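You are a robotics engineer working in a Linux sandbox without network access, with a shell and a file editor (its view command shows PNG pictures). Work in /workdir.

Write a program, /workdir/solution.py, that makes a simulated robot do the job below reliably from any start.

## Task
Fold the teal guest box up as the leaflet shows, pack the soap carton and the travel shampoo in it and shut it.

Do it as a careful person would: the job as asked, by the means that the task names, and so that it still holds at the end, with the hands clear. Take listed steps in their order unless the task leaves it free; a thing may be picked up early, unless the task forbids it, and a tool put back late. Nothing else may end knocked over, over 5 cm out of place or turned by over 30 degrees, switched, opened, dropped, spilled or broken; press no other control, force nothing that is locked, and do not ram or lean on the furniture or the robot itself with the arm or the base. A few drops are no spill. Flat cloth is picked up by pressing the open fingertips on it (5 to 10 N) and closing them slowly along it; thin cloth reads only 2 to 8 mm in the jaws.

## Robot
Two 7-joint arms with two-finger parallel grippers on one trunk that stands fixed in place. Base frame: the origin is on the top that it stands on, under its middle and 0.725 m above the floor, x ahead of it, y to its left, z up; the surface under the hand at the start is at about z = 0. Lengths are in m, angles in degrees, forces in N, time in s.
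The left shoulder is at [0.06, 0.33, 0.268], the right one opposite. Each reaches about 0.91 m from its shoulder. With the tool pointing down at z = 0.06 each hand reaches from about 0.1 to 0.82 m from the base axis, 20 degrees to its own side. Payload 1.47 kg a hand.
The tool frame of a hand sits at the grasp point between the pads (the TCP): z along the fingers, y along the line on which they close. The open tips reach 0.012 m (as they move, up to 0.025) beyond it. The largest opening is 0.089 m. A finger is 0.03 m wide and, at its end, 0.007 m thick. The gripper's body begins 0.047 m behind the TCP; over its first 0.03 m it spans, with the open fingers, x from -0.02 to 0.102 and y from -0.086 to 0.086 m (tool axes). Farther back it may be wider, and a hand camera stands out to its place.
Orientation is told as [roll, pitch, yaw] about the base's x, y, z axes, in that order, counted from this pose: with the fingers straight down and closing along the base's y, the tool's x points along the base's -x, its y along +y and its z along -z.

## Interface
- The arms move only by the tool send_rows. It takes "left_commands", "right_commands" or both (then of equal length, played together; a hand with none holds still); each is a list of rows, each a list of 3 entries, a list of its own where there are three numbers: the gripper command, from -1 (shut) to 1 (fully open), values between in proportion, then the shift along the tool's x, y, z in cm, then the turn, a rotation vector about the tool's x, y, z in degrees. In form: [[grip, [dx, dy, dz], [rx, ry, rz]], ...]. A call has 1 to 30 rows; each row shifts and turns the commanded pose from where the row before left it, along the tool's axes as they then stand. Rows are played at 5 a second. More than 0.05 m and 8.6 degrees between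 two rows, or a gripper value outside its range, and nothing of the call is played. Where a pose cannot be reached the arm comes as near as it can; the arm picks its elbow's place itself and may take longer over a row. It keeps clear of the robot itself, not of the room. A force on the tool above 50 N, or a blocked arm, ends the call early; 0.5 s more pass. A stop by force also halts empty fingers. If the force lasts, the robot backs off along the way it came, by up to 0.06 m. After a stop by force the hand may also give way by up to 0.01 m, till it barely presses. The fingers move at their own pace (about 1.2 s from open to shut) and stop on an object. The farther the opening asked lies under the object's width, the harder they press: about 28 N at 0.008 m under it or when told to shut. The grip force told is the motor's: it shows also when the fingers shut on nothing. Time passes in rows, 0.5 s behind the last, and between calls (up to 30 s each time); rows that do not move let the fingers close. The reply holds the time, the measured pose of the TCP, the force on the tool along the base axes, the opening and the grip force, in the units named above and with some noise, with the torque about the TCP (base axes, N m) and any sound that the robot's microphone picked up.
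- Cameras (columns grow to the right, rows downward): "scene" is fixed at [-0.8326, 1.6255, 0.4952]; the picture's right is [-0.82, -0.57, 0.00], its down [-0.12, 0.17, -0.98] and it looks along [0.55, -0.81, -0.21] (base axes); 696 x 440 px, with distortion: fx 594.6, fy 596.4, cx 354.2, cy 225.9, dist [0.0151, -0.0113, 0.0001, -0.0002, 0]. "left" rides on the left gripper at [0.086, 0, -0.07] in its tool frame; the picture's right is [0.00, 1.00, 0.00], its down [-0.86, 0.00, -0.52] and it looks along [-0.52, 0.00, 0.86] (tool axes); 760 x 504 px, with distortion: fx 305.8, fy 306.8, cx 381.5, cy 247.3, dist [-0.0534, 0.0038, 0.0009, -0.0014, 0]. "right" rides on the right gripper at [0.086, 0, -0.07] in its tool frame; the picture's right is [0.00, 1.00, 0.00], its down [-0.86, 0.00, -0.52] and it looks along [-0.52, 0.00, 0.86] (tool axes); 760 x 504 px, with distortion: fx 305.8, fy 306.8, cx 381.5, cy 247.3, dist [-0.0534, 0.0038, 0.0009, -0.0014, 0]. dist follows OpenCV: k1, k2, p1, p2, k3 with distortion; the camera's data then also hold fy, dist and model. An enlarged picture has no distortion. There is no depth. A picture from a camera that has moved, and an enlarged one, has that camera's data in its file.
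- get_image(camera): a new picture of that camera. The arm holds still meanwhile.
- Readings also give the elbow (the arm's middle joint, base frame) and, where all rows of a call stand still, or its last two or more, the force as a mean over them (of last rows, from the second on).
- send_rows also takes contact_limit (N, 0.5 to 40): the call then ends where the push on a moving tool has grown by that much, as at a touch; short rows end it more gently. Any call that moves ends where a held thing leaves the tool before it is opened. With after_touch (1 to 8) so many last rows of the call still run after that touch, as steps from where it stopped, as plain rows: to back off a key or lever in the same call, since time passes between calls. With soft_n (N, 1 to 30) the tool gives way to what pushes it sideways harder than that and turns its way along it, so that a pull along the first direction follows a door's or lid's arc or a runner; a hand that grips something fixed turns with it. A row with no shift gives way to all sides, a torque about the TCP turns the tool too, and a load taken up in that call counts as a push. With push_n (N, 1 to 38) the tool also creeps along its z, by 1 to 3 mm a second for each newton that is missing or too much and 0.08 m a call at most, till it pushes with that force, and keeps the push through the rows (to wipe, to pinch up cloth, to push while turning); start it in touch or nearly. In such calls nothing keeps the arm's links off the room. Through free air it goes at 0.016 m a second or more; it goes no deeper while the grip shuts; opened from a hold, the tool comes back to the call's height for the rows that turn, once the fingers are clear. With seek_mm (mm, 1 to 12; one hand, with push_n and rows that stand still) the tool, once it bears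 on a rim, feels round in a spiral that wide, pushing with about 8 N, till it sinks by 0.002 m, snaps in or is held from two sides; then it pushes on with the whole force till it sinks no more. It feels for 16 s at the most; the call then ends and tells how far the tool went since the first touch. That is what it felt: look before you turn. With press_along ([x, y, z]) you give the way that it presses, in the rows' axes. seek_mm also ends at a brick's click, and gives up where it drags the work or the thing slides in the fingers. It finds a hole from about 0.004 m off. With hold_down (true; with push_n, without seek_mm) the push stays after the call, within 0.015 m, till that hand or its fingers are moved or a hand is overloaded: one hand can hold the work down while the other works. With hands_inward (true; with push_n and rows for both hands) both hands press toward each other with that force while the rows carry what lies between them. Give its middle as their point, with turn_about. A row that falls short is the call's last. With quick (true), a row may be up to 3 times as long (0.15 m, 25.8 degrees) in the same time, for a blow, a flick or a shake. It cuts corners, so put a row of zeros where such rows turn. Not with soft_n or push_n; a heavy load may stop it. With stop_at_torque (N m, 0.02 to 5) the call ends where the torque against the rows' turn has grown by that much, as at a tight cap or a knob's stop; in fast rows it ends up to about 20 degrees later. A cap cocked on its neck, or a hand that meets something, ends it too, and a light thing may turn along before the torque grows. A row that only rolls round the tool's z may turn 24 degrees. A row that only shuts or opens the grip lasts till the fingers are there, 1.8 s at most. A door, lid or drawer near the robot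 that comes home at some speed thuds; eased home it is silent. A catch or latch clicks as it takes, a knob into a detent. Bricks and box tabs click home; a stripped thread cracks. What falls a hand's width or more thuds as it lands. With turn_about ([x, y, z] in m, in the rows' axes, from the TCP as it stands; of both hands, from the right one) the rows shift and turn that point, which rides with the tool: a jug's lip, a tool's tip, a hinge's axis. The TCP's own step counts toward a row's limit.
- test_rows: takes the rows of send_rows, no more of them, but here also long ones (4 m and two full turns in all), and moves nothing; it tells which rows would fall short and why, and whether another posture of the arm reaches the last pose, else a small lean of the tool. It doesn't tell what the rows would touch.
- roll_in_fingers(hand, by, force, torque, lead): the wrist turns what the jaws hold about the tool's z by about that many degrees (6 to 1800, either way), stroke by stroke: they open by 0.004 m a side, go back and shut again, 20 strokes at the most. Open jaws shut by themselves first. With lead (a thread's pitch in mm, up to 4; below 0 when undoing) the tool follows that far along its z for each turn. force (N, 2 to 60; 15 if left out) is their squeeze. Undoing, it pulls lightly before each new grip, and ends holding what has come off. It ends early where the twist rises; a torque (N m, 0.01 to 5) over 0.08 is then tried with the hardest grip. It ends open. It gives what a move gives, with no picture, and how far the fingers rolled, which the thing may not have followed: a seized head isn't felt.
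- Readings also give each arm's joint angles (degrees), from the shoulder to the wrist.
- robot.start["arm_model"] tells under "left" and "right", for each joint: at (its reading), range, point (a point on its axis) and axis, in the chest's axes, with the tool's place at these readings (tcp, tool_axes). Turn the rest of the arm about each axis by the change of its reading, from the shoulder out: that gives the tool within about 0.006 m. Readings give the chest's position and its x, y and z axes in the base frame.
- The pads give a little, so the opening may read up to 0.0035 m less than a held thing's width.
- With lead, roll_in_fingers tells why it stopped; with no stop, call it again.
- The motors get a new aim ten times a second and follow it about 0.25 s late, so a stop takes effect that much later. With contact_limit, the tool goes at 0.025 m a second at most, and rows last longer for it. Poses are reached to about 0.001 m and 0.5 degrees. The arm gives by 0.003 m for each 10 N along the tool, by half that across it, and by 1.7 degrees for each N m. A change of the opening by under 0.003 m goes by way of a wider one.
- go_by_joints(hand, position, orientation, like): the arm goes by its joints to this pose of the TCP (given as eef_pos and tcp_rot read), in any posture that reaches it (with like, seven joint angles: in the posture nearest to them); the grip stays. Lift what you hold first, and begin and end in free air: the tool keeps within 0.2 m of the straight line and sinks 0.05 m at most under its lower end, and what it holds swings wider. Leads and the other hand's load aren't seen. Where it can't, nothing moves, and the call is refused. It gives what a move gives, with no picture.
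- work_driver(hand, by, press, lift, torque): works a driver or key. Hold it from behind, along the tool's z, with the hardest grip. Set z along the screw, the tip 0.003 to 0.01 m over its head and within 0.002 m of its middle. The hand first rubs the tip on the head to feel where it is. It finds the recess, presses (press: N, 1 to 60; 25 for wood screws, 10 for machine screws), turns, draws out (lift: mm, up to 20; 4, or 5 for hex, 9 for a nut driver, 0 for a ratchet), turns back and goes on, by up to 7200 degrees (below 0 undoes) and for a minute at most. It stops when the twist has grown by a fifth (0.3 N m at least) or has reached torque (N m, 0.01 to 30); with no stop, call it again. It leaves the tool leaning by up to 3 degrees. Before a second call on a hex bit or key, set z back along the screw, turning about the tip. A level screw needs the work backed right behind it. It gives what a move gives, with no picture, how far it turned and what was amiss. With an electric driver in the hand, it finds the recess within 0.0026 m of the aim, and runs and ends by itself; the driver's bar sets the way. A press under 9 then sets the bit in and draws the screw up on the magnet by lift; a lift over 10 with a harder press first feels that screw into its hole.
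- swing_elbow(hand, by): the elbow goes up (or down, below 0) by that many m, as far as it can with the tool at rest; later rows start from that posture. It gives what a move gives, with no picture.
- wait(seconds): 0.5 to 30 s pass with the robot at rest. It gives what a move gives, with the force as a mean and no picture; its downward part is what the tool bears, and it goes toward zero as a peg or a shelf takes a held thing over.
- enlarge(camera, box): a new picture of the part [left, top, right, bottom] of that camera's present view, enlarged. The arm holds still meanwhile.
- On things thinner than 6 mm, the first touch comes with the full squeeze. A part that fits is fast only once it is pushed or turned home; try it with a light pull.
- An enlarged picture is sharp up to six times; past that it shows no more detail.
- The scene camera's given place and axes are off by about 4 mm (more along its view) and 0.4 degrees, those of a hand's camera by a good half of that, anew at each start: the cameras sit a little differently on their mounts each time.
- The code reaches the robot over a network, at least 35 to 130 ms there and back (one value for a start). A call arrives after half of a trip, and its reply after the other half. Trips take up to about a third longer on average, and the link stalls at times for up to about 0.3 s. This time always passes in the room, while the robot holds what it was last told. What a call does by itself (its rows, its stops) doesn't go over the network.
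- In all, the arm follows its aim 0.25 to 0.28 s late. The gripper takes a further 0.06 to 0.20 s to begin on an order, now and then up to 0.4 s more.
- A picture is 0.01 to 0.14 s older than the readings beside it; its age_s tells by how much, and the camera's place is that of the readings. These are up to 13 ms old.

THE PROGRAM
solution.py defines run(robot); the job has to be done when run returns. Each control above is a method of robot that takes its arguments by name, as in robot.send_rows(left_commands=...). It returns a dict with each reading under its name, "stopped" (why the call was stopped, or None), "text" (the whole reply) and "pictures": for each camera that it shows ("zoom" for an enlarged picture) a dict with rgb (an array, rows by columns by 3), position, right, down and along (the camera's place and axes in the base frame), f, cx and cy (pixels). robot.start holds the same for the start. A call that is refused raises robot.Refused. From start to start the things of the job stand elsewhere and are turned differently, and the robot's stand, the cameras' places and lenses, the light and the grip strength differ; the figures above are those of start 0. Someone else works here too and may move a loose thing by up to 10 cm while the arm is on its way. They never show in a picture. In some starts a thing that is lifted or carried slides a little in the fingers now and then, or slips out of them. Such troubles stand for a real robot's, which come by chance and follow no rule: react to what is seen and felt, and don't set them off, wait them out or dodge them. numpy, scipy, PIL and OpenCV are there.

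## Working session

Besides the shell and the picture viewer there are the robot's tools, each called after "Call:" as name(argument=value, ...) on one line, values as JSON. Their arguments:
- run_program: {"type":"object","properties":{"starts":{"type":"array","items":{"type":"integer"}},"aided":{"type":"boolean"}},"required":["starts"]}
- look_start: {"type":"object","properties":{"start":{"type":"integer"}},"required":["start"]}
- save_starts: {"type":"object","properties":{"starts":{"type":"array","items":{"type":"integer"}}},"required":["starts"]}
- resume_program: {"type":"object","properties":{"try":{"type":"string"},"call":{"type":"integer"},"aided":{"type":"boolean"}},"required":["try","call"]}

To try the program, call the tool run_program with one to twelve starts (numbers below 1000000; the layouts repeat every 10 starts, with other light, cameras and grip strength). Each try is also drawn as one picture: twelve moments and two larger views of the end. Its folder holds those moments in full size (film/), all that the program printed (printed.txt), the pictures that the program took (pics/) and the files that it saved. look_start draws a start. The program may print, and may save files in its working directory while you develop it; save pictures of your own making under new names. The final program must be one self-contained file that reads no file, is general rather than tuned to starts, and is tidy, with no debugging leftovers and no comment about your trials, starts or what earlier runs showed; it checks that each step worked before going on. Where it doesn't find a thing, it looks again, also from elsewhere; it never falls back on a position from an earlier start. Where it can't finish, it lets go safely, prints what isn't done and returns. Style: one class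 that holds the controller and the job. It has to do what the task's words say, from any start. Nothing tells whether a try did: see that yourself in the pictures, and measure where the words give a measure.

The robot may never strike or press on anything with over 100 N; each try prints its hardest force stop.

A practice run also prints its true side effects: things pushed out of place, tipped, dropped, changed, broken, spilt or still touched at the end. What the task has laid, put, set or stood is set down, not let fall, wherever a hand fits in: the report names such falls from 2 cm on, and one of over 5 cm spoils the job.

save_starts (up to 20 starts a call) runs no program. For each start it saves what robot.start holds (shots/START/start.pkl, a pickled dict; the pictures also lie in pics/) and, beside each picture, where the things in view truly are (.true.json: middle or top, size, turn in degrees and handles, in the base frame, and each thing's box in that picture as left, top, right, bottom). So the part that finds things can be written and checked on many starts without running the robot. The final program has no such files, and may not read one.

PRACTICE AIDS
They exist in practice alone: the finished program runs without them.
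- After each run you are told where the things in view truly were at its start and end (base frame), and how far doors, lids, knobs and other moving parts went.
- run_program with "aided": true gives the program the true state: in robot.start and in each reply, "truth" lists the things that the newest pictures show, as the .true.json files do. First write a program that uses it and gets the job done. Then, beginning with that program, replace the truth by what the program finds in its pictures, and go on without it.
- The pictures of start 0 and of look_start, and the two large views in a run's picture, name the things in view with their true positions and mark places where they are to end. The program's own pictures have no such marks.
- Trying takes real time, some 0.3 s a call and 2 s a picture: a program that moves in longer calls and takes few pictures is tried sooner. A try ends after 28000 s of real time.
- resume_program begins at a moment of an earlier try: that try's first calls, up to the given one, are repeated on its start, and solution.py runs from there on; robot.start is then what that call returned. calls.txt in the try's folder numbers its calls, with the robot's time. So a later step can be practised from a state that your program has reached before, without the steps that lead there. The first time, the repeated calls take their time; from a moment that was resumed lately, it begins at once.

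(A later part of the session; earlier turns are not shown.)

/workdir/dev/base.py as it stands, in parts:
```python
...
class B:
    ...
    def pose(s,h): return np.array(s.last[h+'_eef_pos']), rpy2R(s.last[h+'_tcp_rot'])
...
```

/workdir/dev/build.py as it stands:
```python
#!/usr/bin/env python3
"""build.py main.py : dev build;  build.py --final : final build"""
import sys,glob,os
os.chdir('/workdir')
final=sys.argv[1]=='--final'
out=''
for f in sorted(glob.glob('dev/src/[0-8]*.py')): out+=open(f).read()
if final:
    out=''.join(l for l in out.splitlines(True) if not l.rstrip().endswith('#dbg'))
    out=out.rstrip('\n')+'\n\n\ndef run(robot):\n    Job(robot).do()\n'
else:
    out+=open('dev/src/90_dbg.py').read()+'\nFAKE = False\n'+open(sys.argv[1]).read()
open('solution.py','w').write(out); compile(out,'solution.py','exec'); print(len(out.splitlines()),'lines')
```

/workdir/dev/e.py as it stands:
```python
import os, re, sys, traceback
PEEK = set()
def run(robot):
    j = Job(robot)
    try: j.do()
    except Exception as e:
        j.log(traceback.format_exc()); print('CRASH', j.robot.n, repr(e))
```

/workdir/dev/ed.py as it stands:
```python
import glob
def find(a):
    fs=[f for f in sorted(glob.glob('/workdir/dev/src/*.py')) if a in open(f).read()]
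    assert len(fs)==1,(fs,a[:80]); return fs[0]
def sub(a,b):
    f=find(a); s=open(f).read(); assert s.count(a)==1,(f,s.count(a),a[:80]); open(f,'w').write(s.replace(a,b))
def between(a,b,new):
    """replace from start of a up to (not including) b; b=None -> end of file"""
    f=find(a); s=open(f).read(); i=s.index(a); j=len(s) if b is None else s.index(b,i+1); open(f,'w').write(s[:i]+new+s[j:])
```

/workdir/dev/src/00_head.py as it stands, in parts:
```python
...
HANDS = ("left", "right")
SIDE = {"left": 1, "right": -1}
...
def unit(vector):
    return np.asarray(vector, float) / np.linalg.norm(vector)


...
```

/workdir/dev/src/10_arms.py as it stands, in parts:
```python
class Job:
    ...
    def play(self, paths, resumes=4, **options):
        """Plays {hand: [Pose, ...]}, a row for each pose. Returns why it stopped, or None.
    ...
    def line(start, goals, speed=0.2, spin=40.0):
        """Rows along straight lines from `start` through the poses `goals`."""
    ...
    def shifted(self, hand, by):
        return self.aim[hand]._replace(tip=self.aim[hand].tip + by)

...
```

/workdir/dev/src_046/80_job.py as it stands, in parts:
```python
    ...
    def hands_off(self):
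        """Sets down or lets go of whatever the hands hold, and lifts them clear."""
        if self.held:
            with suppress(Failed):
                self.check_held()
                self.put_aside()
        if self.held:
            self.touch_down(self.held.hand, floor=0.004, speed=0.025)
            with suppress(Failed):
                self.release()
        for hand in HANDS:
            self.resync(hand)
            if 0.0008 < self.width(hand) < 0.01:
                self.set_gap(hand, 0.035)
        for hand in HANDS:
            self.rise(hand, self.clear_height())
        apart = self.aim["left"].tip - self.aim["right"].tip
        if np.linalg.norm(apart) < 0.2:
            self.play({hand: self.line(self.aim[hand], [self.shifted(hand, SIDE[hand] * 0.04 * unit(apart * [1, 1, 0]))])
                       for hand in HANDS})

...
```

```bash
cd /workdir; sed -n 52,112p dev/src/10_arms.py; cat dev/src/30_look.py; grep -c CROWD0 runs/044_*/log.txt runs/046_*/log.txt
```

```text
        return self.room[hand] > 0.55

    def shoulder(self, hand):
        return self.chest + self.arm_model[hand]["point"][0]

    def chain(self, hand, joints):
        """TCP, tool axes, and a point and the direction of each joint's axis."""
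        model = self.arm_model[hand]
        own_axes = np.array(model["axis"]) / np.linalg.norm(model["axis"], axis=1)[:, None]
        steps = Rotation.from_rotvec(own_axes * np.radians(joints - np.array(model["at"]))[:, None]).as_matrix()
        frame, origin, points, axes = np.eye(3), self.chest, [], []
        for point, axis, step in zip(np.array(model["point"]), own_axes, steps):
            points.append(origin + frame @ point)
            axes.append(frame @ axis)
            origin, frame = origin + frame @ (point - step @ point), frame @ step
        return origin + frame @ model["tcp"], frame @ np.array(model["tool_axes"]).T, np.array(points), np.array(axes)

    def crowding(self, hand, joints):
        """By how much (m) the arm reaches towards a wall, the camera pole or a joint's end."""
        tcp, _, points, axes = self.chain(hand, joints)
        room = max(self.room[hand], SIDE[hand] * tcp[1])
        across = abs(axes[3][1])
        elbow = SIDE[hand] * points[3][1] + 0.1 * across + 0.05 * np.sqrt(1.0 - min(across, 1.0) ** 2)
        upper_arm = SIDE[hand] * (0.25 * points[1][1] + 0.75 * points[2][1]) + 0.05
        limbs = np.array([points[2], points[3], (points[3] + points[4]) / 2, points[4]]) - POLE[0]
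        along = unit(POLE[1] - POLE[0])
        from_pole = np.linalg.norm(limbs - np.outer(limbs @ along, along), axis=1)
        low, high = np.array(self.arm_model[hand]["range"]).T
        ends = (np.maximum(low - joints, joints - high) + 4.0) * 0.002
        behind = -0.1 - 0.8 * max(points[3][2] - 0.35, 0.0) - points[3][0]
        line = unit(points[5] - points[1])
        sideways = unit(np.cross(Z, line)) @ unit(np.cross(np.cross(line, points[3] - points[1]), line))
        swung = 0.3 * (abs(sideways) - sind(MOST_SWING))
        folded = 0.205 - np.linalg.norm((points[6] - points[0])[:2])
        twisted = 0.0003 * (abs(joints[2]) - 90)
        return np.r_[elbow - room, upper_arm - room, behind, swung, [0.11, 0.14, 0.09, 0.09] - from_pole, folded, twisted, ends]

    def solve(self, hand, joints, pose, steps, aside=None):
        """The posture at `pose` that takes the least motion, or has the elbow `aside` m out of the arm's plane."""
        for _ in range(steps):
            tcp, frame, points, axes = self.chain(hand, joints)
            error = np.r_[tcp_of(pose) - tcp, Rotation.from_matrix(pose.axes @ frame.T).as_rotvec()]
            jacobian = np.vstack([np.cross(axes, tcp - points).T, axes.T])
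            if aside is not None:
                inward = SIDE[hand] * unit(np.cross(points[5] - points[1], Z))
                error = np.r_[error, aside - inward @ (points[3] - points[1])]
                jacobian = np.vstack([jacobian, np.cross(axes, points[3] - points) @ inward * (np.arange(7) < 3)])
            step = np.degrees(jacobian.T @ np.linalg.solve(jacobian @ jacobian.T + 1e-5 * np.eye(len(error)), error))
            joints = joints + step * min(1.0, 25 / np.abs(step).max(initial=1e-9))
        return joints

    def worst_crowding(self, hand, joints, poses):
        """The most that the arm is crowded as rows lead it through the poses."""
        worst = -1.0
        for pose in poses:
            joints = self.solve(hand, joints, pose, 2)
            worst = max(worst, self.crowding(hand, joints).max())
        missed = np.linalg.norm(self.chain(hand, joints)[0] - tcp_of(poses[-1]))
        return worst if missed < 0.003 else worst + 1.0

    def wrist_angle(self, hand, pose):
    # ------------------------------------------------------------------ looking

    def look(self, view):
        """Brings the box's place and folds up to date. False if the view speaks against what is expected."""
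        expected, in_view = (self.centre, self.axes, self.folds), self.match_edges(view, 4)[3].sum()
        found, looked_for = self.follow_box([view])
        if looked_for < 18:
            self.centre, self.axes, self.folds = expected
            found, looked_for = self.fit_nearby([view])
        self.dbg_look(found, looked_for, in_view)  #dbg
        if found < max(18, GOOD_FIT * looked_for):
            self.centre, self.axes, self.folds = expected
            return in_view < 30
        self.last_seen = dict(self.folds)
        return True

    def confirm(self, hand):
        if not self.look(self.view(hand)):
            raise Failed("the box does not look as it should")

    def check_box(self, hand):
        """Looks at the box just before touching it, and gives the step up if it has been moved."""
        before = [self.at(u, v) for u in (-150, 150) for v in (-100, 100)]
        self.confirm(hand)
        after = [self.at(u, v) for u in (-150, 150) for v in (-100, 100)]
        if np.linalg.norm(np.subtract(after, before), axis=1).max() > 0.015:
            raise Failed("the box is not where it was")

    def check_item(self, hand, name):
        before = self.items[name]
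        if not self.find_item([self.view(hand)], name):
            raise Failed(f"the {name} is not to be seen where it was")
        now = self.items[name]
        turned = wrap(now.yaw - before.yaw) if name == "shampoo" else wrap(2 * (now.yaw - before.yaw)) / 2
        self.items[name] = now._replace(yaw=before.yaw + turned)
        if np.linalg.norm(now.centre - before.centre) > 0.025 or abs(turned) > 15 or now.size != before.size:
            raise Failed(f"the {name} is not where it was")

    def clear_height(self):
        """A height at which fingertips pass over all of the box."""
        return max(0.1, self.corners()[:, 2].max() + 0.035)

    def overview(self, hand):
        pose = Pose(np.array([0.31, self.centre[1], 0.25]), tool(X), OPEN)
        self.make_room(hand, pose.tip)
        self.travel(hand, pose, 0.25)
        self.confirm(hand)

    def survey(self):
        """Looks from one place after another till all that is lost is found."""
        views, clear = [], self.clear_height()
        for x, y, z, outward, share in VIEWPOINTS:
            hands = sorted((hand for hand in HANDS if self.room[hand] > y + 0.1),
                           key=lambda hand: SIDE[hand] * self.aim[hand].tip[1])
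            for hand in hands:
                pose = Pose(np.array([x, SIDE[hand] * y, max(z, clear)]), tool(turn(Z, SIDE[hand] * outward) @ X), OPEN)
                self.travel(hand, pose, max(self.aim[hand].tip[2], clear))
            views += [self.view(hand) for hand in hands]
            if hands and len(views) > 2:
                self.lost = {name for name in sorted(self.lost)
                             if not (self.find_box(views) if name == "box" else self.find_item(views, name, share))}
                self.dbg_state('survey')  #dbg
                if not self.lost:
                    return
        raise GiveUp(f"the {min(self.lost)} is nowhere to be seen")

runs/044_start300/log.txt:7
runs/044_start301/log.txt:3
runs/044_start302/log.txt:10
runs/044_start303/log.txt:4
runs/044_start304/log.txt:10
runs/044_start305/log.txt:5
runs/044_start306/log.txt:4
runs/044_start307/log.txt:3
runs/044_start308/log.txt:6
runs/044_start309/log.txt:3
runs/044_start319/log.txt:2
runs/044_start329/log.txt:3
runs/046_start400/log.txt:1
runs/046_start401/log.txt:2
runs/046_start403/log.txt:1
runs/046_start404/log.txt:0
runs/046_start405/log.txt:2
runs/046_start407/log.txt:1
runs/046_start408/log.txt:1
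runs/046_start415/log.txt:2
runs/046_start417/log.txt:0
runs/046_start425/log.txt:4
runs/046_start427/log.txt:1
runs/046_start437/log.txt:3
```

```bash
cd /workdir; grep -H CROWD0 runs/046_*/log.txt runs/044_*/log.txt | sed -E 's/runs\///; s/\/log.txt//; s/b=\[[^]]*\]//; s/F=\[[^]]*\]//; s/e=\[[^]]*\]\/[0-9]+//' | awk '{ if (match($0,/CROWD0=0\.0[2-9]/)) print }' | cut -c1-210 | head -50; cat dev/src/50_walls.py
```

```text
046_start405:[194 317s] fold_flap<crease_once<step l p=[0.201 0.139 0.076]    w=0.0 O=[-4 -4 18] CROWD0=0.020 j=[ 16 -41  39 168  35  55 114] 
046_start407:[243 404s] by_joints<travel<pinch r p=[ 0.214 -0.089  0.095]    w=34.6 O=[0 1 6] CROWD0=0.027 j=[ 28 -46  51 169  26  41  50] 
044_start300:[357 588s] hands_off<repeat<set_up_walls r p=[ 0.214 -0.096  0.119]    w=34.9 CROWD0=0.052 j=[ 26 -55  50 168  30  49  44] 
044_start300:[358 588s] by_joints<true_up<rise r p=[ 0.212 -0.098  0.118]    w=34.9 CROWD0=0.053 j=[ 27 -55  50 168  30  50  44] 
044_start300:[359 590s] travel<survey<repeat r p=[ 0.213 -0.098  0.117]    w=88.8 CROWD0=0.042 j=[ 26 -52  52 169  31  46  44] 
044_start301:[200 338s] fold_flap<crease_once<step r p=[ 0.204 -0.135  0.077]    w=0.0 O=[-2  4 17] CROWD0=0.026 j=[ 19 -41  38 168  34  53 117] 
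044_start302:[21 32s] pick<move_away<repeat r p=[ 0.164 -0.16   0.056]    w=52.1 CROWD0=0.021 j=[ 28 -35  43 168  20  56 140] 
044_start302:[22 33s] rise<travel<bring_over r p=[ 0.163 -0.159  0.06 ]    w=52.1 CROWD0=0.024 j=[ 28 -36  43 167  20  57 140] 
044_start302:[359 600s] rise<hands_off<repeat r p=[ 0.292 -0.013  0.22 ]    w=57.6 CROWD0=0.022 j=[ 49 -15   5 131   2  64  54] 
044_start302:[360 601s] by_joints<true_up<rise r p=[ 0.292 -0.011  0.22 ]    w=57.6 CROWD0=0.021 j=[ 49 -15   5 130   2  65  54] 
044_start303:[332 558s] rise<hands_off<repeat l p=[0.216 0.064 0.121]    w=35.1 O=[-1  0  4] CROWD0=0.023 j=[ 23 -47  52 162  26  46  50] 
044_start303:[334 560s] hands_off<repeat<set_up_walls l p=[0.211 0.104 0.12 ]    w=35.1 CROWD0=0.067 j=[ 30 -56  46 169  27  50  47] 
044_start303:[335 562s] travel<survey<repeat l p=[0.211 0.104 0.12 ]    w=88.2 CROWD0=0.057 j=[ 29 -53  48 170  28  46  47] 
044_start304:[107 71s] by_joints<<genexpr><travel r p=[ 0.3  -0.16  0.38]    w=88.7 CROWD0=0.044 j=[ 17 -35  12 120   6  94  28] 
044_start304:[108 73s] travel<survey<repeat r p=[ 0.3  -0.16  0.24]    w=88.7 CROWD0=0.047 j=[ 18 -38  14 145   9  72  27] 
044_start304:[401 549s] rise<hands_off<repeat r p=[ 0.215 -0.064  0.119]    w=34.4 CROWD0=0.022 j=[ 23 -47  53 162  27  45  49] 
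044_start304:[402 550s] hands_off<repeat<set_up_walls r p=[ 0.21  -0.103  0.119]    w=34.4 CROWD0=0.067 j=[ 30 -56  47 169  28  50  46] 
044_start304:[403 551s] travel<survey<repeat r p=[ 0.212 -0.104  0.119]    w=88.7 CROWD0=0.056 j=[ 29 -53  48 170  28  46  46] 
044_start304:[438 614s] rise<hands_off<repeat r p=[ 0.213 -0.062  0.142]    w=34.4 CROWD0=0.034 j=[ 24 -49  49 160  25  50  49] 
044_start304:[439 615s] hands_off<repeat<set_up_walls r p=[ 0.209 -0.101  0.14 ]    w=34.4 CROWD0=0.074 j=[ 30 -57  44 167  25  54  46] 
044_start304:[440 616s] by_joints<true_up<rise r p=[ 0.208 -0.102  0.141]    w=34.4 CROWD0=0.077 j=[ 30 -58  44 167  25  55  47] 
044_start304:[441 617s] travel<survey<repeat r p=[ 0.208 -0.102  0.141]    w=88.5 CROWD0=0.069 j=[ 29 -56  45 168  26  52  46] 
044_start305:[341 588s] hands_off<repeat<set_up_walls l p=[0.208 0.098 0.12 ]    w=35.0 CROWD0=0.057 j=[ 28 -54  49 168  27  50  50] 
044_start305:[342 589s] travel<survey<repeat l p=[0.208 0.097 0.121]    w=88.4 CROWD0=0.047 j=[ 27 -52  50 168  28  47  51] 
044_start307:[281 473s] hands_off<repeat<set_up_walls r p=[ 0.211 -0.126  0.121]    w=34.7 CROWD0=0.038 j=[ 33 -60  42 172  25  53  47] 
044_start307:[282 474s] travel<survey<repeat r p=[ 0.21  -0.127  0.121]    w=89.0 CROWD0=0.029 j=[ 33 -58  43 173  26  49  47] 
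044_start308:[347 573s] hands_off<repeat<set_up_walls l p=[0.218 0.101 0.121]    w=34.6 CROWD0=0.053 j=[ 26 -55  48 168  29  49  45] 
044_start308:[348 574s] by_joints<true_up<rise l p=[0.216 0.103 0.12 ]    w=34.6 CROWD0=0.056 j=[ 27 -56  48 168  29  50  45] 
044_start308:[349 575s] travel<survey<repeat l p=[0.216 0.103 0.12 ]    w=88.9 CROWD0=0.045 j=[ 26 -53  50 169  30  46  45] 
    # ------------------------------------------------------------------ setting up the walls

    def ear_grasp(self, side, wall, lean, camera):
        """A pinch on a back ear with the back wall at the angle `wall` and the hand leaning forward."""
        tip = self.on_panel(("back ear", side), [side * 114.5, 85.3, CARD / 2], folds={"back": wall, ("back ear", side): 90}).tip
        return Pose(tip, turn(self.axes[:, 0], lean) @ tool(camera * self.axes[:, 1]), 0.0)

    def raise_back(self, side):
        """Swings the back wall up by its ears, hand over hand. The hand opposite `side` keeps hold."""
        first, second = HANDS[side < 0], HANDS[side > 0]
        start = np.clip(self.folds["back"], 0, 40)
        lower = [self.ear_grasp(side, wall, wall - 5, 1) for wall in np.linspace(start, 45, 10)]
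        upper = [self.ear_grasp(-side, wall, wall - 63, -1) for wall in np.linspace(45, 90, 10)]
        self.make_room(first, self.at(0, 0))
        self.pinch(first, lower[0], lower, gap=0.035)
        self.move(first, *lower[1:], spin=20)
        self.folds.update(back=45.0, lid=-50.0)
        self.pinch(second, upper[0], upper, gap=0.035)
        self.let_go(first)
        self.rise(first, 0.12)
        self.move(second, *upper[1:], spin=20)
        self.folds.update(back=89.0, lid=-40.0)

    def straddle(self, side, outer, lean, gap):
        """A pose over a side wall, given the outer fingertip's place (u, z) and the lean outward."""
        half = 500 * gap
        tip = self.at(side * (outer[0] - half * cosd(lean)), 0, outer[1] + half * sind(lean))
        return Pose(tip, turn(self.axes[:, 1], side * lean) @ tool(-self.axes[:, 1]), gap)

    def side_grasp(self, side, gap):
        """Low over a finished side wall."""
        return self.straddle(side, (HALF_U - 2.35, 12), 0, 0.0)._replace(gap=gap)

    def roll_side(self, side):
        """One finger raises the outer wall; the other rolls the inner wall over and strokes it down into its slots."""
        hand, lean, raising = HANDS[side < 0], 52, []
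        for angle in np.linspace(self.folds["outer", side] - 3, 89, 14):
            slope, below = max(angle, 90 - lean), np.interp(angle, [25, 60], [6, 10])
            u = HALF_U + WALL * cosd(angle) - below * cosd(slope) + 1.2
            z = WALL * sind(angle) - below * sind(slope)
            raising.append(self.straddle(side, (u, max(z, 8)), lean, OPEN))
        overhang = max(WALL * cosd(self.side_angle(side)) / 1000, 0.0)
        beside = raising[0]._replace(tip=raising[0].tip + side * self.axes[:, 0] * (0.016 + overhang))
        # The fingers follow their orders late: in small steps the outer one keeps the wall up all the same.
        tipping = [self.straddle(side, (92.5, 49), lean - 6 * share, OPEN - 0.041 * share) for share in np.linspace(0, 1, 13)]
        rolling = [self.straddle(side, (92.5, z), tilt, gap) for z, tilt, gap in (
            (49, 22, 0.044), (43, 0, 0.039), (37, 0, 0.032), (32, 0, 0.026), (22, 0, 0.02), (12, 0, 0.02)) for _ in range(3)]
        self.travel(hand, beside, beside.tip[2] + 0.08, then=raising + tipping[-1:] + rolling)
        self.rolled[side] = self.clicks
        self.peek('beside', hand)  #dbg
        self.move(hand, *raising, *tipping, *tipping[-1:] * 2, speed=0.04, spin=20)
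        self.peek('outer up', hand)  #dbg
        if self.width(hand) > tipping[-1].gap + 0.006 or self.move(hand, *rolling, speed=0.03, spin=20, contact_limit=25):
            self.let_go(hand, 0.07)
            raise Failed("a side wall jammed between the fingers")
        self.stroke_down(side)

    def stroke_down(self, side):
        """Fingers astride a rolled side wall squeeze it lightly and draw its inner wall down, against the ears inside."""
        hand, loose, tight = HANDS[side < 0], self.side_grasp(side, 0.012), self.side_grasp(side, 0.0025)
        self.move(hand, *[loose] * 3, *[tight] * 4, speed=0.03)
        self.centre = self.centre + self.axes[:, 0] * (self.axes[:, 0] @ (self.measured(hand).tip - tight.tip))
        self.peek('shut', hand)  #dbg
        for _ in range(3):
            if self.tabs_heard(side) < 2:
                self.move(hand, *[loose] * 2, *[lifted(loose, 0.012)] * 2, *[lifted(tight, 0.012)] * 4, speed=0.03)
                self.move(hand, lifted(tight, -0.006), speed=0.012)
                self.peek('pulled', hand)  #dbg
        self.folds.update({(part, side): 90.0 for part in SIDE_WALL})
        self.let_go(hand, 0.03)

    def sprang_back(self, side):
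        """Looks whether the side wall that was just let go of juts out over the table again."""
        view = self.view(HANDS[side < 0])
        sprung = {**self.folds, **{(part, side): angle for part, angle in SPRUNG.items()}}
        self.log('   <sprung', [round(self.cover([view], self.traced(f), self.place())) for f in (self.folds, sprung)])  #dbg
        if max(self.folds, sprung, key=lambda folds: self.cover([view], self.traced(folds), self.place())) is sprung:
            self.folds = sprung
        elif not self.look(view):
            raise Failed("the box does not look as it should")
        return not self.rolled_over(side)

    def press_rim(self, side):
        """Open fingers press a side wall's tabs home; they stay there and hold the box."""
        hand = HANDS[side < 0]
        above = Pose(self.at(side * 88, 0, 68), tool(side * self.axes[:, 0]), 0.06)
        self.travel(hand, above, 0.08)
        self.move(hand, *[lifted(above, -0.015)] * 3, speed=0.015)
        self.peek('pressed', hand)  #dbg

    def tabs_heard(self, side):
        return self.clicks - self.rolled[side]

    def rolled_over(self, side):
        return self.tabs_heard(side) or self.folds["outer", side] > 72 and self.side_angle(side) > 200

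    def press_home(self, side):
        """Presses on a rolled side wall, a little harder each time, till both its tabs have clicked."""
        hand = HANDS[side < 0]
        self.press_rim(side)
        for deeper in (0.0, 0.001, 0.001, 0.0):
            if self.tabs_heard(side) < 2:
                self.move(hand, *[self.shifted(hand, -Z * deeper)] * 3)

    def note_locked(self, side):
        self.locked.append(side)
        for folds in (self.folds, self.last_seen):
            folds.update({(part, side): 90.0 for part in SIDE_WALL}, front=84.5, back=88.5)

    def lock_side(self, side):
        for _ in range(3):
            self.roll_side(side)
            if not self.sprang_back(side):
                break
        else:
            raise Failed("a side wall springs back")
        self.press_home(side)
        if self.tabs_heard(side) < 2:
            raise Failed("the tabs of a side wall did not click home")
        self.note_locked(side)

    def mend(self, side):
        """After a failed roll: a wall that stays up is stroked down and pressed again, any other has its rim creased anew."""
        if not self.rolled_over(side):
            self.crease_rim(side)
            del self.rolled[side]
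            return self.crease_rim_till_it_stays(side)
        if self.tabs_heard(side) < 2:
            astride = self.side_grasp(side, 0.035)
            self.travel(HANDS[side < 0], lifted(astride, 0.07), 0.09, then=[astride])
            self.move(HANDS[side < 0], astride, speed=0.025, contact_limit=15)
            self.stroke_down(side)
        self.press_home(side)
        self.note_locked(side)

    def lock_walls(self):
        self.bring_to(BOX_WORK, 0.01 if self.rolled else 0.02)
        for side in set(self.rolled) - set(self.locked):
            self.mend(side)
        if not self.locked:
            self.raise_back(self.roomy_side)
            self.lock_side(self.roomy_side)
            self.let_go(HANDS[self.roomy_side > 0])
        elif len(self.locked) == 1:
            self.press_rim(self.locked[0])
        if len(self.locked) == 1:
            self.lock_side(-self.locked[0])
        self.play({hand: self.line(self.aim[hand], [self.shifted(hand, Z * 0.05)]) for hand in HANDS})
        self.confirm(HANDS[self.roomy_side < 0])

    def set_up_walls(self):
        self.repeat(self.lock_walls, lambda: len(self.locked) == 2, "the side walls do not lock", tries=5)
```

```bash
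cd /workdir/dev; python3 - <<'EOF'
from ed import *
sub('''            self.play({hand: self.line(self.aim[hand], [self.shifted(hand, SIDE[hand] * 0.04 * unit(apart * [1, 1, 0]))])
                       for hand in HANDS})''','''            aside = 0.04 * unit(apart * [1, 1, 0])
            forward = X * np.clip(0.29 - min(pose.tip[0] for pose in self.aim.values()), 0.0, 0.07)
            self.play({hand: self.line(self.aim[hand], [self.shifted(hand, forward + SIDE[hand] * aside)]) for hand in HANDS})''')
EOF
cd /workdir; python3 dev/build.py dev/e.py; (TH=0.012 timeout 300 python3 dev/fake.py 0 4 7 2>&1 | tail -20)
```

```text
2020 lines
The box is folded, packed and shut.
== 4 t= 20 41 80 156 339 473 541 630 658 calls 336 looks 38 cpu 11
   <pick shampoo right 1 -52 <carry left 0.007000000000000001 10 <pick soap left -1 -15 <pick soap left 1 0 <pick shampoo right 1 0 drags 0
     sweep_front_ear<crease_front_ears<do hands -dist -0.013
     let_go<stroke_down<roll_side r crowd0 0.048
     rise<travel<press_rim r crowd0 0.062
     travel<press_rim<press_home r crowd0 0.061
     rise<travel<travel r crowd0 0.115
     travel<travel<travel r crowd0 0.120
     travel<travel<travel r dip 0.122
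[200 414s] press_rim<press_home<lock_side l p=[0.2 [0. 0. 0.] w=60.0 j=[-13 -18  63 155  27  37 117]  heard: click, click
[219 459s] press_rim<press_home<lock_side r p=[ 0. [0. 0. 0.] w=60.0 j=[-28 -35  79 152  50  48 100]  heard: click, click
The box is folded, packed and shut.
== 7 t= 19 40 85 153 337 460 530 614 642 calls 316 looks 38 cpu 9
   <pick soap right 1 30 <carry left 0.0088 4 <pick soap right 1 0 <pick shampoo left -1 -15 <pick shampoo left -1 0 drags 0
     fold_flap<raise_a_handle<crease_front_wall hands -dist -0.013
     sweep_front_ear<crease_front_ears<do hands -dist -0.013
     pinch<crease_lid_flaps<prepare_lid hands -dist -0.016
     set_gap<grip_card<pinch hands -dist -0.016
     set_gap<let_go<crease_lid_flaps hands -dist -0.016
```

```bash
cd /workdir; TH=0.012 timeout 300 python3 dev/fake.py 4 2>&1 | cut -c1-200 | tail -20; grep -n "press_rim\|stroke_down" runs/044_start304/log.txt | sed -E 's/b=\[[^]]*\]//; s/F=\[[^]]*\]//' | cut -c1-190 | tail -22
```

```text
[215 416s] press_rim<press_home<lock_side l p=[0.2 [0. 0. 0.] w=60.0 j=[ 17 -14  28 159  12  34 125]  heard: click, click
[243 472s] press_rim<press_home<lock_side r p=[ 0. [0. 0. 0.] w=60.0 j=[ -9 -11  60 152  16  34 127]  heard: click, click
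The box is folded, packed and shut.
== 4 t= 20 41 80 156 339 473 541 630 658 calls 336 looks 38 cpu 11
   <pick shampoo right 1 -52 <carry left 0.007000000000000001 10 <pick soap left -1 -15 <pick soap left 1 0 <pick shampoo right 1 0 drags 0
     sweep_front_ear<crease_front_ears<do hands -dist -0.013
     let_go<stroke_down<roll_side r crowd0 0.048
     rise<travel<press_rim r crowd0 0.062
     travel<press_rim<press_home r crowd0 0.061
     rise<travel<travel r crowd0 0.115
     travel<travel<travel r crowd0 0.120
     travel<travel<travel r dip 0.122
528:[364 498s] stroke_down<roll_side<lock_side l p=[0.292 0.111 0.015]  e=[-0.2  0.3 -0.6]/0  w=6.4 j=[ 30  -5  14 160   3  25  40] 
530:[366 500s] stroke_down<roll_side<lock_side l p=[0.293 0.111 0.009]  e=[ 1.  -0.2  3.9]/0  w=6.4 O=[-1 -2  0] j=[ 30  -3  14 160   1  23  41] 
532:[368 502s] set_gap<let_go<stroke_down l p=[0.293 0.111 0.006]  e=[ 0.4 -0.   0.8]/0  w=30.2 j=[ 29  -3  14 160   1  23  41] 
533:[369 504s] let_go<stroke_down<roll_side l p=[0.293 0.111 0.066]  e=[0.5 0.3 0.6]/0  w=30.2 j=[ 31 -15  14 158   6  37  38] 
```

```bash
cd /workdir; sed -n 1,200p dev/fake.py | head -150; ls /tmp/fake* 2>/dev/null
```

```text
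"""Kinematic stand-in: runs solution.py on predictions only; reports crowding, hand clearance."""
import pickle,sys,types,os,json,glob,time,numpy as np
from scipy.spatial.transform import Rotation as Rot
def truth(start):
    seen={}
    for f in glob.glob(f'/workdir/shots/{start}/pics/*.true.json'):
        d=json.load(open(f))
        for t in d.get('things',d): seen[t['name']]=t
    seen.setdefault('travel shampoo',dict(centre=[0.084,-0.207,0.011],yaw=169.))
    return seen
# hand outline boxes in tool frame from the shut tip: (x0,x1,y,z0,z1)
def hand_points(pose,m):
    g=pose.gap/2; t=m.tcp_of(pose); P=[]
    for x0,x1,y,z0,z1 in ((-15,15,1000*g+12,-17,20),(-15,15,52+760*g,-52,-37),(-21,21,50,-90,-52),(-37,37,45,-150,-90),(75,110,25,-102,-62),(-58,-35,22,-122,-75),(-43,43,43,-290,-150)):
        for x in np.linspace(x0,x1,4):
            for yy in np.linspace(-y,y,6):
                for z in np.linspace(z0,z1,3 if z1-z0<70 else 7):
                    k=min(1,y/np.hypot(x,yy)) if z1<=-90 and x0==-x1 else 1; P.append((x*k,yy*k,z))
    return t+np.array(P)/1000@pose.axes.T
class Fake:
    Refused=type('Refused',(Exception,),{})
    def __init__(s,start,m):
        s.start=pickle.load(open(f'/workdir/shots/{start}/start.pkl','rb')); s.m=m; s.t=0; s.k=None; s.notes={}
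        s.k=m.Job(s); s.q={h:s.k.joints(h) for h in m.HANDS}; s.p={h:s.k.measured(h) for h in m.HANDS}; s.w={h:s.p[h].gap for h in m.HANDS}
    def where(s):
        f=sys._getframe(); n=[]
        while f:
            if f.f_code.co_filename=='solution.py' and f.f_code.co_name not in('play','move','g','run','once','repeat','<lambda>','<listcomp>','crease_till_it_stays','crease_once','step','by_joints','confirm'): n.append(f.f_code.co_name)
            f=f.f_back
        return '<'.join(n[:3])
    def note(s,k,v):
        k=(s.where(),k); s.notes[k]=max(s.notes.get(k,-9),v)
    def check(s,h):
        c=s.k.crowding(h,s.q[h])
        if c.max()>0.008: s.note(f'{h[0]} crowd{c.argmax()}',c.max())
        e=np.linalg.norm(s.k.chain(h,s.q[h])[0]-s.m.tcp_of(s.p[h]))
        if e>0.004: s.note(f'{h[0]} miss',e)
        if np.linalg.norm(s.p['left'].tip-s.p['right'].tip)<0.3:
            from scipy.spatial import cKDTree
            d=cKDTree(hand_points(s.p['left'],s.m)).query(hand_points(s.p['right'],s.m))[0].min()
            if d<0.016: s.note('hands -dist',-d)
    def reply(s,stopped=None):
        r=dict(s.start); r['stopped']=stopped; r['text']='heard: click, click' if s.where().startswith('press_rim<press_home') else ''; r['clock']=s.t
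        for h in s.m.HANDS:
            r[h+'_eef_pos']=s.m.tcp_of(s.p[h]); r[h+'_tcp_rot']=Rot.from_matrix(s.p[h].axes@s.m.tool(-s.m.X).T).as_euler('xyz',degrees=True)
            w=s.p[h].gap; r[h+'_gripper_width']=0.002 if w<0.001 else w+0.008 if abs(w-0.042)<1e-6 or abs(w-0.032)<1e-6 else w
            r[h+'_joint angles']=s.q[h]; r[h+'_ft_force']=np.zeros(3)
        if s.where().startswith(('hold_down','press_on')):
            for h in s.m.HANDS: r[h+'_ft_force']=np.array([0,0,16.])
        if 'press_against' in s.where():
            f=sys._getframe()
            while f.f_code.co_name!='press_against': f=f.f_back
            if f.f_locals['gone']>0.006: r[f.f_locals['hand']+'_ft_force']=-7*f.f_locals['direction']
        return r
    def send_rows(s,**kw):
        n=max(len(kw.get(h+'_commands',[])) for h in s.m.HANDS); assert 1<=n<=30
        for i in range(n):
            for h in s.m.HANDS:
                if h+'_commands' in kw:
                    g,d,r=kw[h+'_commands'][i]; assert np.linalg.norm(d)<=5 and np.linalg.norm(r)<=8.6,(d,r,s.where())
                    p=s.p[h]; tcp=s.m.tcp_of(p)+p.axes@np.array(d)/100; ax=p.axes@Rot.from_rotvec(r,degrees=True).as_matrix(); gap=(g+1)/2*s.m.OPEN
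                    s.p[h]=s.m.Pose(tcp+ax[:,2]*s.m.finger_length(gap),ax,gap); s.q[h]=s.k.solve(h,s.q[h],s.p[h],3); s.check(h)
        s.t+=0.2*n+0.65; return s.reply()
    def swing_elbow(s,hand,by):
        s.q[hand]=s.k.best_posture(hand,[s.p[hand],s.m.lifted(s.p[hand],0.1)])[1]; s.t+=2; return s.reply()
    def test_rows(s,**kw): return {'text':'ok'}
    def go_by_joints(s,hand,position,orientation,like):
        ax=Rot.from_euler('xyz',orientation,degrees=True).as_matrix()@s.m.tool(-s.m.X); gap=s.p[hand].gap; z0=s.p[hand].tip[2]
        goal=s.m.Pose(np.array(position)+ax[:,2]*s.m.finger_length(gap),ax,gap); q1=s.k.solve(hand,np.array(like),goal,6); q0=s.q[hand]
        for a in np.linspace(0,1,8)[1:]:
            s.q[hand]=q0+a*(q1-q0); t,f,_,_=s.k.chain(hand,s.q[hand]); s.p[hand]=s.m.Pose(t+f[:,2]*s.m.finger_length(gap),f,gap); s.check(hand)
            dip=min(z0,goal.tip[2])-s.p[hand].tip[2]
            if dip>0.012: s.note(hand[0]+' dip',dip)
        s.p[hand]=goal; s.t+=1+np.abs(q1-q0).max()/50; return s.reply()
def go(start):
    m=types.ModuleType('sol'); exec(compile(open('/workdir/solution.py').read(),'solution.py','exec'),m.__dict__); m.FAKE=True
    T=truth(start); J=m.Job; J.peek=lambda *a:None; J.view=lambda s,h:h; J.slid_in_fingers=lambda *a:0.0
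    bad=[int(x) for x in os.environ.get('BAD','').split()]; count=[0]
    def look(s,v):
        count[0]+=1; s.log('   look',count[0],r.where())
        if count[0] in bad: return False
        s.last_seen=dict(s.folds); return True
    def find_box(s,v):
        if s.centre is None: s.set_frame(T['teal guest box']['centre'],T['teal guest box']['yaw'])
        return True
    def find_item(s,v,k,share=1):
        t=T[dict(soap='soap carton',shampoo='travel shampoo')[k]]
        if k not in s.items: s.items[k]=m.Item(np.array(t['centre']),t['yaw'],m.ITEMS[k])
        return True
    J.look,J.find_box,J.find_item=look,find_box,find_item; J.cover=lambda *a:0
    os.makedirs(f'/tmp/fake{start}',exist_ok=True); os.chdir(f'/tmp/fake{start}'); open('log.txt','w')
    r=Fake(start,m); j=m.Job(r); r.k.room=j.room; j.note=lambda *a:None; j.truth={}; t0=time.process_time()
    out=[]; log=j.log
    def mylog(*a):
        if 'DONE' in str(a[0]): out.append(f'{r.t:.0f}')
        log(*a)
    j.log=mylog
    if os.environ.get('LID'):
        j.survey(); j.unsure=False; j.set_frame((0.29,j.work_y),90); j.folds.update({k:90. for k in j.folds if k!='floor'}); j.folds.update({'front':84.,'back':84.,'lid':-39.,'tuck':0.,('wing',1):0.,('wing',-1):0.}); j.prepare_lid(); j.close_box()
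    else: j.do()
    print(f'== {start} t=',' '.join(out),'calls',j.robot.n,'looks',count[0],f'cpu {time.process_time()-t0:.0f}')
    print('  ',' '.join(l.strip() for l in open('log.txt') if '<carry' in l[:12] or '<pick' in l[:12]), 'drags',sum('touch_down<drag' in l for l in open('log.txt')))
    for (w,k),v in r.notes.items():
        if abs(v)>float(os.environ.get('TH',0.012)) or 'hands' in k: print('    ',w,k,f'{v:.3f}')
if __name__=='__main__':
    for a in sys.argv[1:]: go(int(a))
/tmp/fake0:
log.txt

/tmp/fake1:
log.txt

/tmp/fake109:
log.txt

/tmp/fake149:
log.txt

/tmp/fake2:
log.txt

/tmp/fake3:
log.txt

/tmp/fake4:
log.txt

/tmp/fake5:
log.txt

/tmp/fake6:
log.txt

/tmp/fake7:
log.txt

/tmp/fake8:
log.txt

/tmp/fake9:
log.txt
```

```bash
cd /workdir; grep -n "DONE crease the back" /tmp/fake4/log.txt; awk '/DONE crease the back/{f=1} f{print} /DONE pack/{exit}' /tmp/fake4/log.txt | grep -E " r p=|route" | sed -E 's/b=\[[^]]*\]//; s/F=\[[^]]*\]//; s/e=\[[^]]*\]\/[0-9]+//' | cut -c1-170 | head -60
```

```text
239:   <183> DONE crease the back ears and the side walls
[184 342s] travel<park<make_room r p=[ 0.29 -0.25  0.12]    w=50.0 j=[-17 -51  37 165  32  63  83] 
   <route left [0.001]
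[191 357s] travel<pinch<raise_back r p=[ 0.29 -0.25  0.12]    w=35.0 j=[-17 -51  37 165  31  63  83] 
   <route right [0.001]
[192 359s] by_joints<travel<pinch r p=[ 0.212 -0.063  0.095]    w=35.0 CROWD1=0.010 j=[ 22 -43  57 164  29  40  50] 
[193 360s] pinch<raise_back<lock_walls r p=[ 0.231 -0.063  0.038]    w=35.0 j=[  7 -29  72 166  27  22  52] 
[194 361s] set_gap<grip_card<pinch r p=[ 0.231 -0.063  0.038]    w=2.0 j=[  7 -29  72 166  27  22  52] 
[198 369s] raise_back<lock_walls<repeat r p=[ 0.257 -0.063  0.028]    w=2.0 j=[ -9  15  50 139   8  52  36] 
[216 417s] set_gap<let_go<lock_walls r p=[ 0.257 -0.063  0.028]    w=35.0 j=[ -9  15  50 139   8  52  36] 
[217 418s] let_go<lock_walls<repeat r p=[ 0.285 -0.063  0.081]    w=35.0 j=[-12   9  52 132  11  63  34] 
[218 419s] rise<travel<roll_side r p=[ 0.285 -0.063  0.133]    w=35.0 j=[-14   1  53 129  17  73  30] 
[219 421s] travel<roll_side<lock_side r p=[ 0.285 -0.063  0.133]    w=89.0 j=[-14   1  53 131  17  71  31] 
   <route right [0.005, 0.002]
[220 423s] by_joints<travel<roll_side r p=[ 0.287 -0.084  0.143]    w=89.0 j=[ -9 -26  37 152  52  64  -6] 
[221 424s] by_joints<travel<roll_side r p=[ 0.29  -0.105  0.133]    w=89.0 j=[ -6 -31  22 170  80  62 -43] 
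[222 425s] travel<roll_side<lock_side r p=[ 0.29  -0.105  0.053]    w=89.0 j=[ -8  -6  26 167  93  51 -65] 
[223 432s] roll_side<lock_side<lock_walls r p=[ 0.29  -0.051  0.066]    w=48.0 j=[  0 -13  34 164  97  43 -50] 
[224 439s] roll_side<lock_side<lock_walls r p=[ 0.29  -0.058  0.012]    w=20.0 j=[-25   7  72 152 -16  27  62] 
[225 440s] roll_side<lock_side<lock_walls r p=[ 0.29  -0.058  0.012]    w=20.0 j=[-25   7  72 152 -16  27  62] 
[226 442s] stroke_down<roll_side<lock_side r p=[ 0.29  -0.063  0.012]    w=2.5 j=[-28   6  75 153 -14  26  59] 
[227 444s] stroke_down<roll_side<lock_side r p=[ 0.29  -0.063  0.024]    w=2.5 j=[-30  -5  81 153  11  28  41] 
[228 446s] stroke_down<roll_side<lock_side r p=[ 0.29  -0.063  0.006]    w=2.5 j=[-56  -9 109 153  21  26  34] 
[229 449s] stroke_down<roll_side<lock_side r p=[ 0.29  -0.063  0.024]    w=2.5 j=[-28  -4  78 153   9  28  43] 
[230 451s] stroke_down<roll_side<lock_side r p=[ 0.29  -0.063  0.006]    w=2.5 j=[-23   8  69 153 -19  25  63] 
[231 454s] stroke_down<roll_side<lock_side r p=[ 0.29  -0.063  0.024]    w=2.5 j=[-31  -6  82 153  12  29  40] 
[232 456s] stroke_down<roll_side<lock_side r p=[ 0.29  -0.063  0.006]    w=2.5 j=[-58  -9 110 153  19  25  35] 
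[233 457s] set_gap<let_go<stroke_down r p=[ 0.29  -0.063  0.006]    w=30.0 j=[-58  -8 110 153  19  25  36] 
[234 458s] let_go<stroke_down<roll_side r p=[ 0.29  -0.063  0.066]    w=30.0 CROWD0=0.048 j=[-72  16 119 151 -23  39  66] 
[235 459s] rise<travel<press_rim r p=[ 0.29  -0.063  0.08 ]    w=30.0 CROWD0=0.062 j=[-74  19 122 150 -24  43  68] 
[236 461s] travel<press_rim<press_home r p=[ 0.29  -0.063  0.08 ]    w=60.0 CROWD0=0.058 j=[-73  18 121 150 -24  42  67] 
   <route right [0.055, 0.048, 0.054, 0.048, 0.055, 0.049, 0.057]
[237 462s] rise<travel<travel r p=[ 0.29  -0.063  0.133]    w=60.0 CROWD0=0.095 j=[-77  27 128 146 -26  54  70] 
   <route right [0.086, 0.083, 0.085, 0.08, 0.086, 0.082, 0.088]
[238 463s] rise<travel<travel r p=[ 0.29  -0.063  0.219]    w=60.0 CROWD0=0.115 j=[-79  34 136 137 -24  71  71] 
   <route right [0.122, 0.117, 0.12, 0.113, 0.121, 0.12, 0.121, 0.114, 0.123, 0.123]
[239 465s] by_joints<travel<travel r p=[ 0.29  -0.063  0.229]    w=60.0 CROWD0=0.120 j=[-73  38 133 135 -28  74 104] 
[240 467s] by_joints<travel<travel r p=[ 0.29  -0.063  0.229]    w=60.0 j=[ -9 -38  48 135  28  75  84] 
[241 469s] by_joints<travel<travel r p=[ 0.29  -0.063  0.219]    w=60.0 j=[  0 -32  42 137  22  70 119] 
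[242 470s] travel<travel<travel r p=[ 0.29  -0.063  0.068]    w=60.0 j=[ -7 -14  58 151  20  38 125] 
[243 472s] press_rim<press_home<lock_side r p=[ 0.29  -0.063  0.053]    w=60.0 j=[ -9 -11  60 152  16  34 127]  heard: click, click
[244 473s] lock_walls<repeat<set_up_walls r p=[ 0.29  -0.063  0.103]    w=60.0 j=[ -4 -21  53 149  24  47 121] 
[264 506s] travel<park<make_room r p=[ 0.29 -0.25  0.12]    w=60.0 j=[ -4 -45  25 166  21  58  93] 
[273 520s] travel<pick<pack_one r p=[ 0.29  -0.345  0.091]    w=68.0 j=[-15 -43  14 172  12  50  77] 
[274 521s] pick<pack_one<repeat r p=[ 0.29  -0.345  0.056]    w=68.0 j=[-15 -35  15 175  14  40  77] 
[275 524s] pick<pack_one<repeat r p=[ 0.29  -0.345  0.011]    w=68.0 j=[-15 -21  17 177  14  24  77] 
[276 525s] set_gap<pick<pack_one r p=[ 0.29  -0.345  0.011]    w=40.0 j=[-15 -23  16 177  14  26  77] 
[277 526s] pick<pack_one<repeat r p=[ 0.29  -0.345  0.061]    w=40.0 j=[-15 -38  15 174  13  43  77] 
[279 530s] rise<travel<bring_over r p=[ 0.29  -0.345  0.09 ]    w=40.0 j=[-15 -43  14 172  12  51  77] 
   <route right [0.03, 0.046, 0.02, 0.041, 0.007, 0.002]
[280 532s] by_joints<travel<bring_over r p=[ 0.34  -0.156  0.1  ]    w=40.0 j=[  0 -21  33 153  16  46  68] 
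[281 534s] by_joints<travel<bring_over r p=[ 0.288 -0.009  0.09 ]    w=40.0 j=[ 55  -4   0 142   0  42  55] 
[282 535s] put_in_box<pack_one<repeat r p=[ 0.288 -0.009  0.083]    w=40.0 j=[ 55  -3   0 143   0  41  55] 
[283 538s] touch_down<put_in_box<pack_one r p=[ 0.288 -0.009  0.009]    w=40.0 j=[ 55   8   0 145   0  27  55] 
[284 540s] set_gap<release<put_in_box r p=[ 0.288 -0.009  0.009]    w=48.0 j=[ 55   9   0 145   0  27  55] 
[285 541s] rise<release<put_in_box r p=[ 0.288 -0.009  0.1  ]    w=48.0 j=[ 55  -5   0 142   0  44  55] 
```

```bash
cd /workdir; for r in runs/046_start4*; do echo $r; grep -E "stroke_down|press_rim" $r/log.txt | grep "j=" | sed -E 's/b=\[[^]]*\]//; s/F=\[[^]]*\]//; s/e=\[[^]]*\]\/[0-9]+//; s/O=\[[^]]*\]//' | awk '{print}' | sed -E 's/^\[[0-9]+ [0-9]+s\] ([a-z_]+)[^ ]* ([lr]) .*j=\[ *(-?[0-9]+) +(-?[0-9]+) +(-?[0-9]+).*/\2:\3,\4,\5/' | tr '\n' ' '; echo; done
```

```text
runs/046_start400
l:23,-5,22 l:23,-7,22 l:23,-7,22 l:22,-5,22 l:23,-7,22 l:22,-5,22 l:23,-7,22 l:23,-6,22 l:22,-4,22 l:24,-17,20 l:24,-19,20 l:9,-19,37 l:8,-16,38 r:-15,1,65 r:-15,1,65 r:-14,-4,65 r:-15,1,65 r:-15,2,65 r:-5,-18,57 r:-4,-20,56 r:-23,-30,75 r:-25,-28,78 
runs/046_start401
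l:25,-5,19 l:26,-7,18 l:25,-4,19 l:25,-3,19 l:26,-16,18 l:27,-18,17 l:12,-17,33 l:11,-15,34 r:-18,5,65 r:-19,0,68 r:-17,7,63 r:-15,7,62 r:-11,-16,62 r:-9,-19,59 r:-28,-30,79 r:-30,-29,81 
runs/046_start403
r:34,-6,10 r:35,-8,10 r:34,-5,10 r:34,-5,10 r:35,-18,9 r:35,-19,9 r:20,-20,28 r:19,-18,28 l:-13,2,62 l:-13,-2,64 l:-18,3,67 l:-18,3,67 l:-18,4,66 l:-17,4,66 l:-8,-18,60 l:-7,-20,59 l:-25,-31,77 l:-28,-30,81 
runs/046_start404

runs/046_start405
r:32,-4,12 r:32,-7,12 r:32,-5,12 r:32,-6,12 r:32,-6,12 r:32,-7,12 r:32,-5,13 r:31,-4,13 r:32,-16,12 r:32,-18,12 r:17,-17,28 r:17,-14,28 l:-23,2,71 l:-23,2,71 l:-22,-4,73 l:-24,3,73 l:-23,4,71 l:-10,-19,62 l:-9,-21,60 l:-27,-31,78 l:-30,-31,82 
runs/046_start407
l:-2,-2,49 l:-1,-5,48 l:-2,-2,49 l:0,-5,48 l:-2,-2,49 l:-2,-2,49 l:0,-5,48 l:-2,-2,48 l:-2,-2,48 l:5,-17,44 l:5,-18,43 l:-12,-22,61 l:-13,-19,63 r:-12,-4,60 r:-10,-7,58 r:-13,-3,60 r:-10,-7,58 r:-12,-4,59 r:-13,-2,60 r:-5,-20,54 r:-4,-22,52 r:-22,-32,71 r:-25,-30,74 
runs/046_start408
r:27,-5,18 r:27,-5,17 r:28,-7,17 r:27,-7,18 r:27,-4,17 r:28,-17,16 r:28,-19,16 r:13,-17,33 r:12,-15,34 l:-14,1,63 l:-13,-3,64 l:-14,2,63 l:-14,2,63 l:-6,-17,57 l:-5,-19,56 l:-23,-27,75 l:-26,-26,78 
runs/046_start415
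r:34,-5,9 r:34,-7,9 r:34,-5,9 r:34,-7,9 r:34,-5,10 r:34,-8,9 r:34,-5,10 r:34,-3,10 r:34,-16,9 r:34,-18,9 r:19,-22,28 r:18,-19,29 l:-12,4,62 l:-13,-1,64 l:-12,6,60 l:-12,7,60 l:-8,-14,60 l:-6,-17,58 l:-25,-27,78 l:-28,-26,81 
runs/046_start417
l:33,-2,14 l:33,-4,14 l:32,-1,14 l:33,-4,14 l:32,-2,14 l:32,-4,14 l:32,-2,14 l:32,0,14 l:33,-12,14 l:33,-15,14 l:20,-13,28 l:19,-11,28 r:13,-2,33 r:14,-5,33 r:13,-1,34 r:13,0,33 r:16,-14,32 r:17,-16,31 r:1,-15,47 r:0,-13,48 
runs/046_start425
r:33,-4,11 r:33,-9,11 r:33,-4,11 r:33,-4,11 r:33,-9,11 r:32,-4,12 r:33,-9,11 r:32,-6,12 r:32,-4,12 r:33,-16,11 r:33,-18,11 r:18,-17,27 r:18,-15,28 l:-23,2,72 l:-19,-9,71 l:-25,6,72 l:-26,5,74 l:-10,-20,62 l:-8,-23,60 l:-26,-32,78 l:-29,-31,81 
runs/046_start427
l:37,-5,7 l:37,-5,6 l:37,-9,6 l:36,-4,7 l:36,-4,7 l:37,-16,7 l:37,-18,7 l:22,-16,23 l:21,-14,23 r:-28,5,76 r:-29,5,76 r:-28,6,75 r:-22,-9,75 r:-27,6,74 r:-24,7,71 r:-10,-17,61 r:-8,-19,59 r:-27,-29,78 r:-30,-28,81 
runs/046_start437
l:-20,-3,68 l:-20,-3,68 l:-8,-22,57 l:4,-1,43 l:4,-4,43 l:4,-1,43 l:4,-4,43 l:4,-3,43 l:4,-1,43 l:4,-4,43 l:4,-1,43 l:3,-1,43 l:8,-16,40 l:9,-18,39 l:-9,-19,58 l:-11,-16,60 r:3,-3,44 r:3,-3,44 r:4,-6,44 r:3,-3,44 r:4,-6,44 r:3,-3,44 r:3,-2,44 r:8,-17,40 r:9,-19,39 r:-8,-20,58 r:-10,-18,59 
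```

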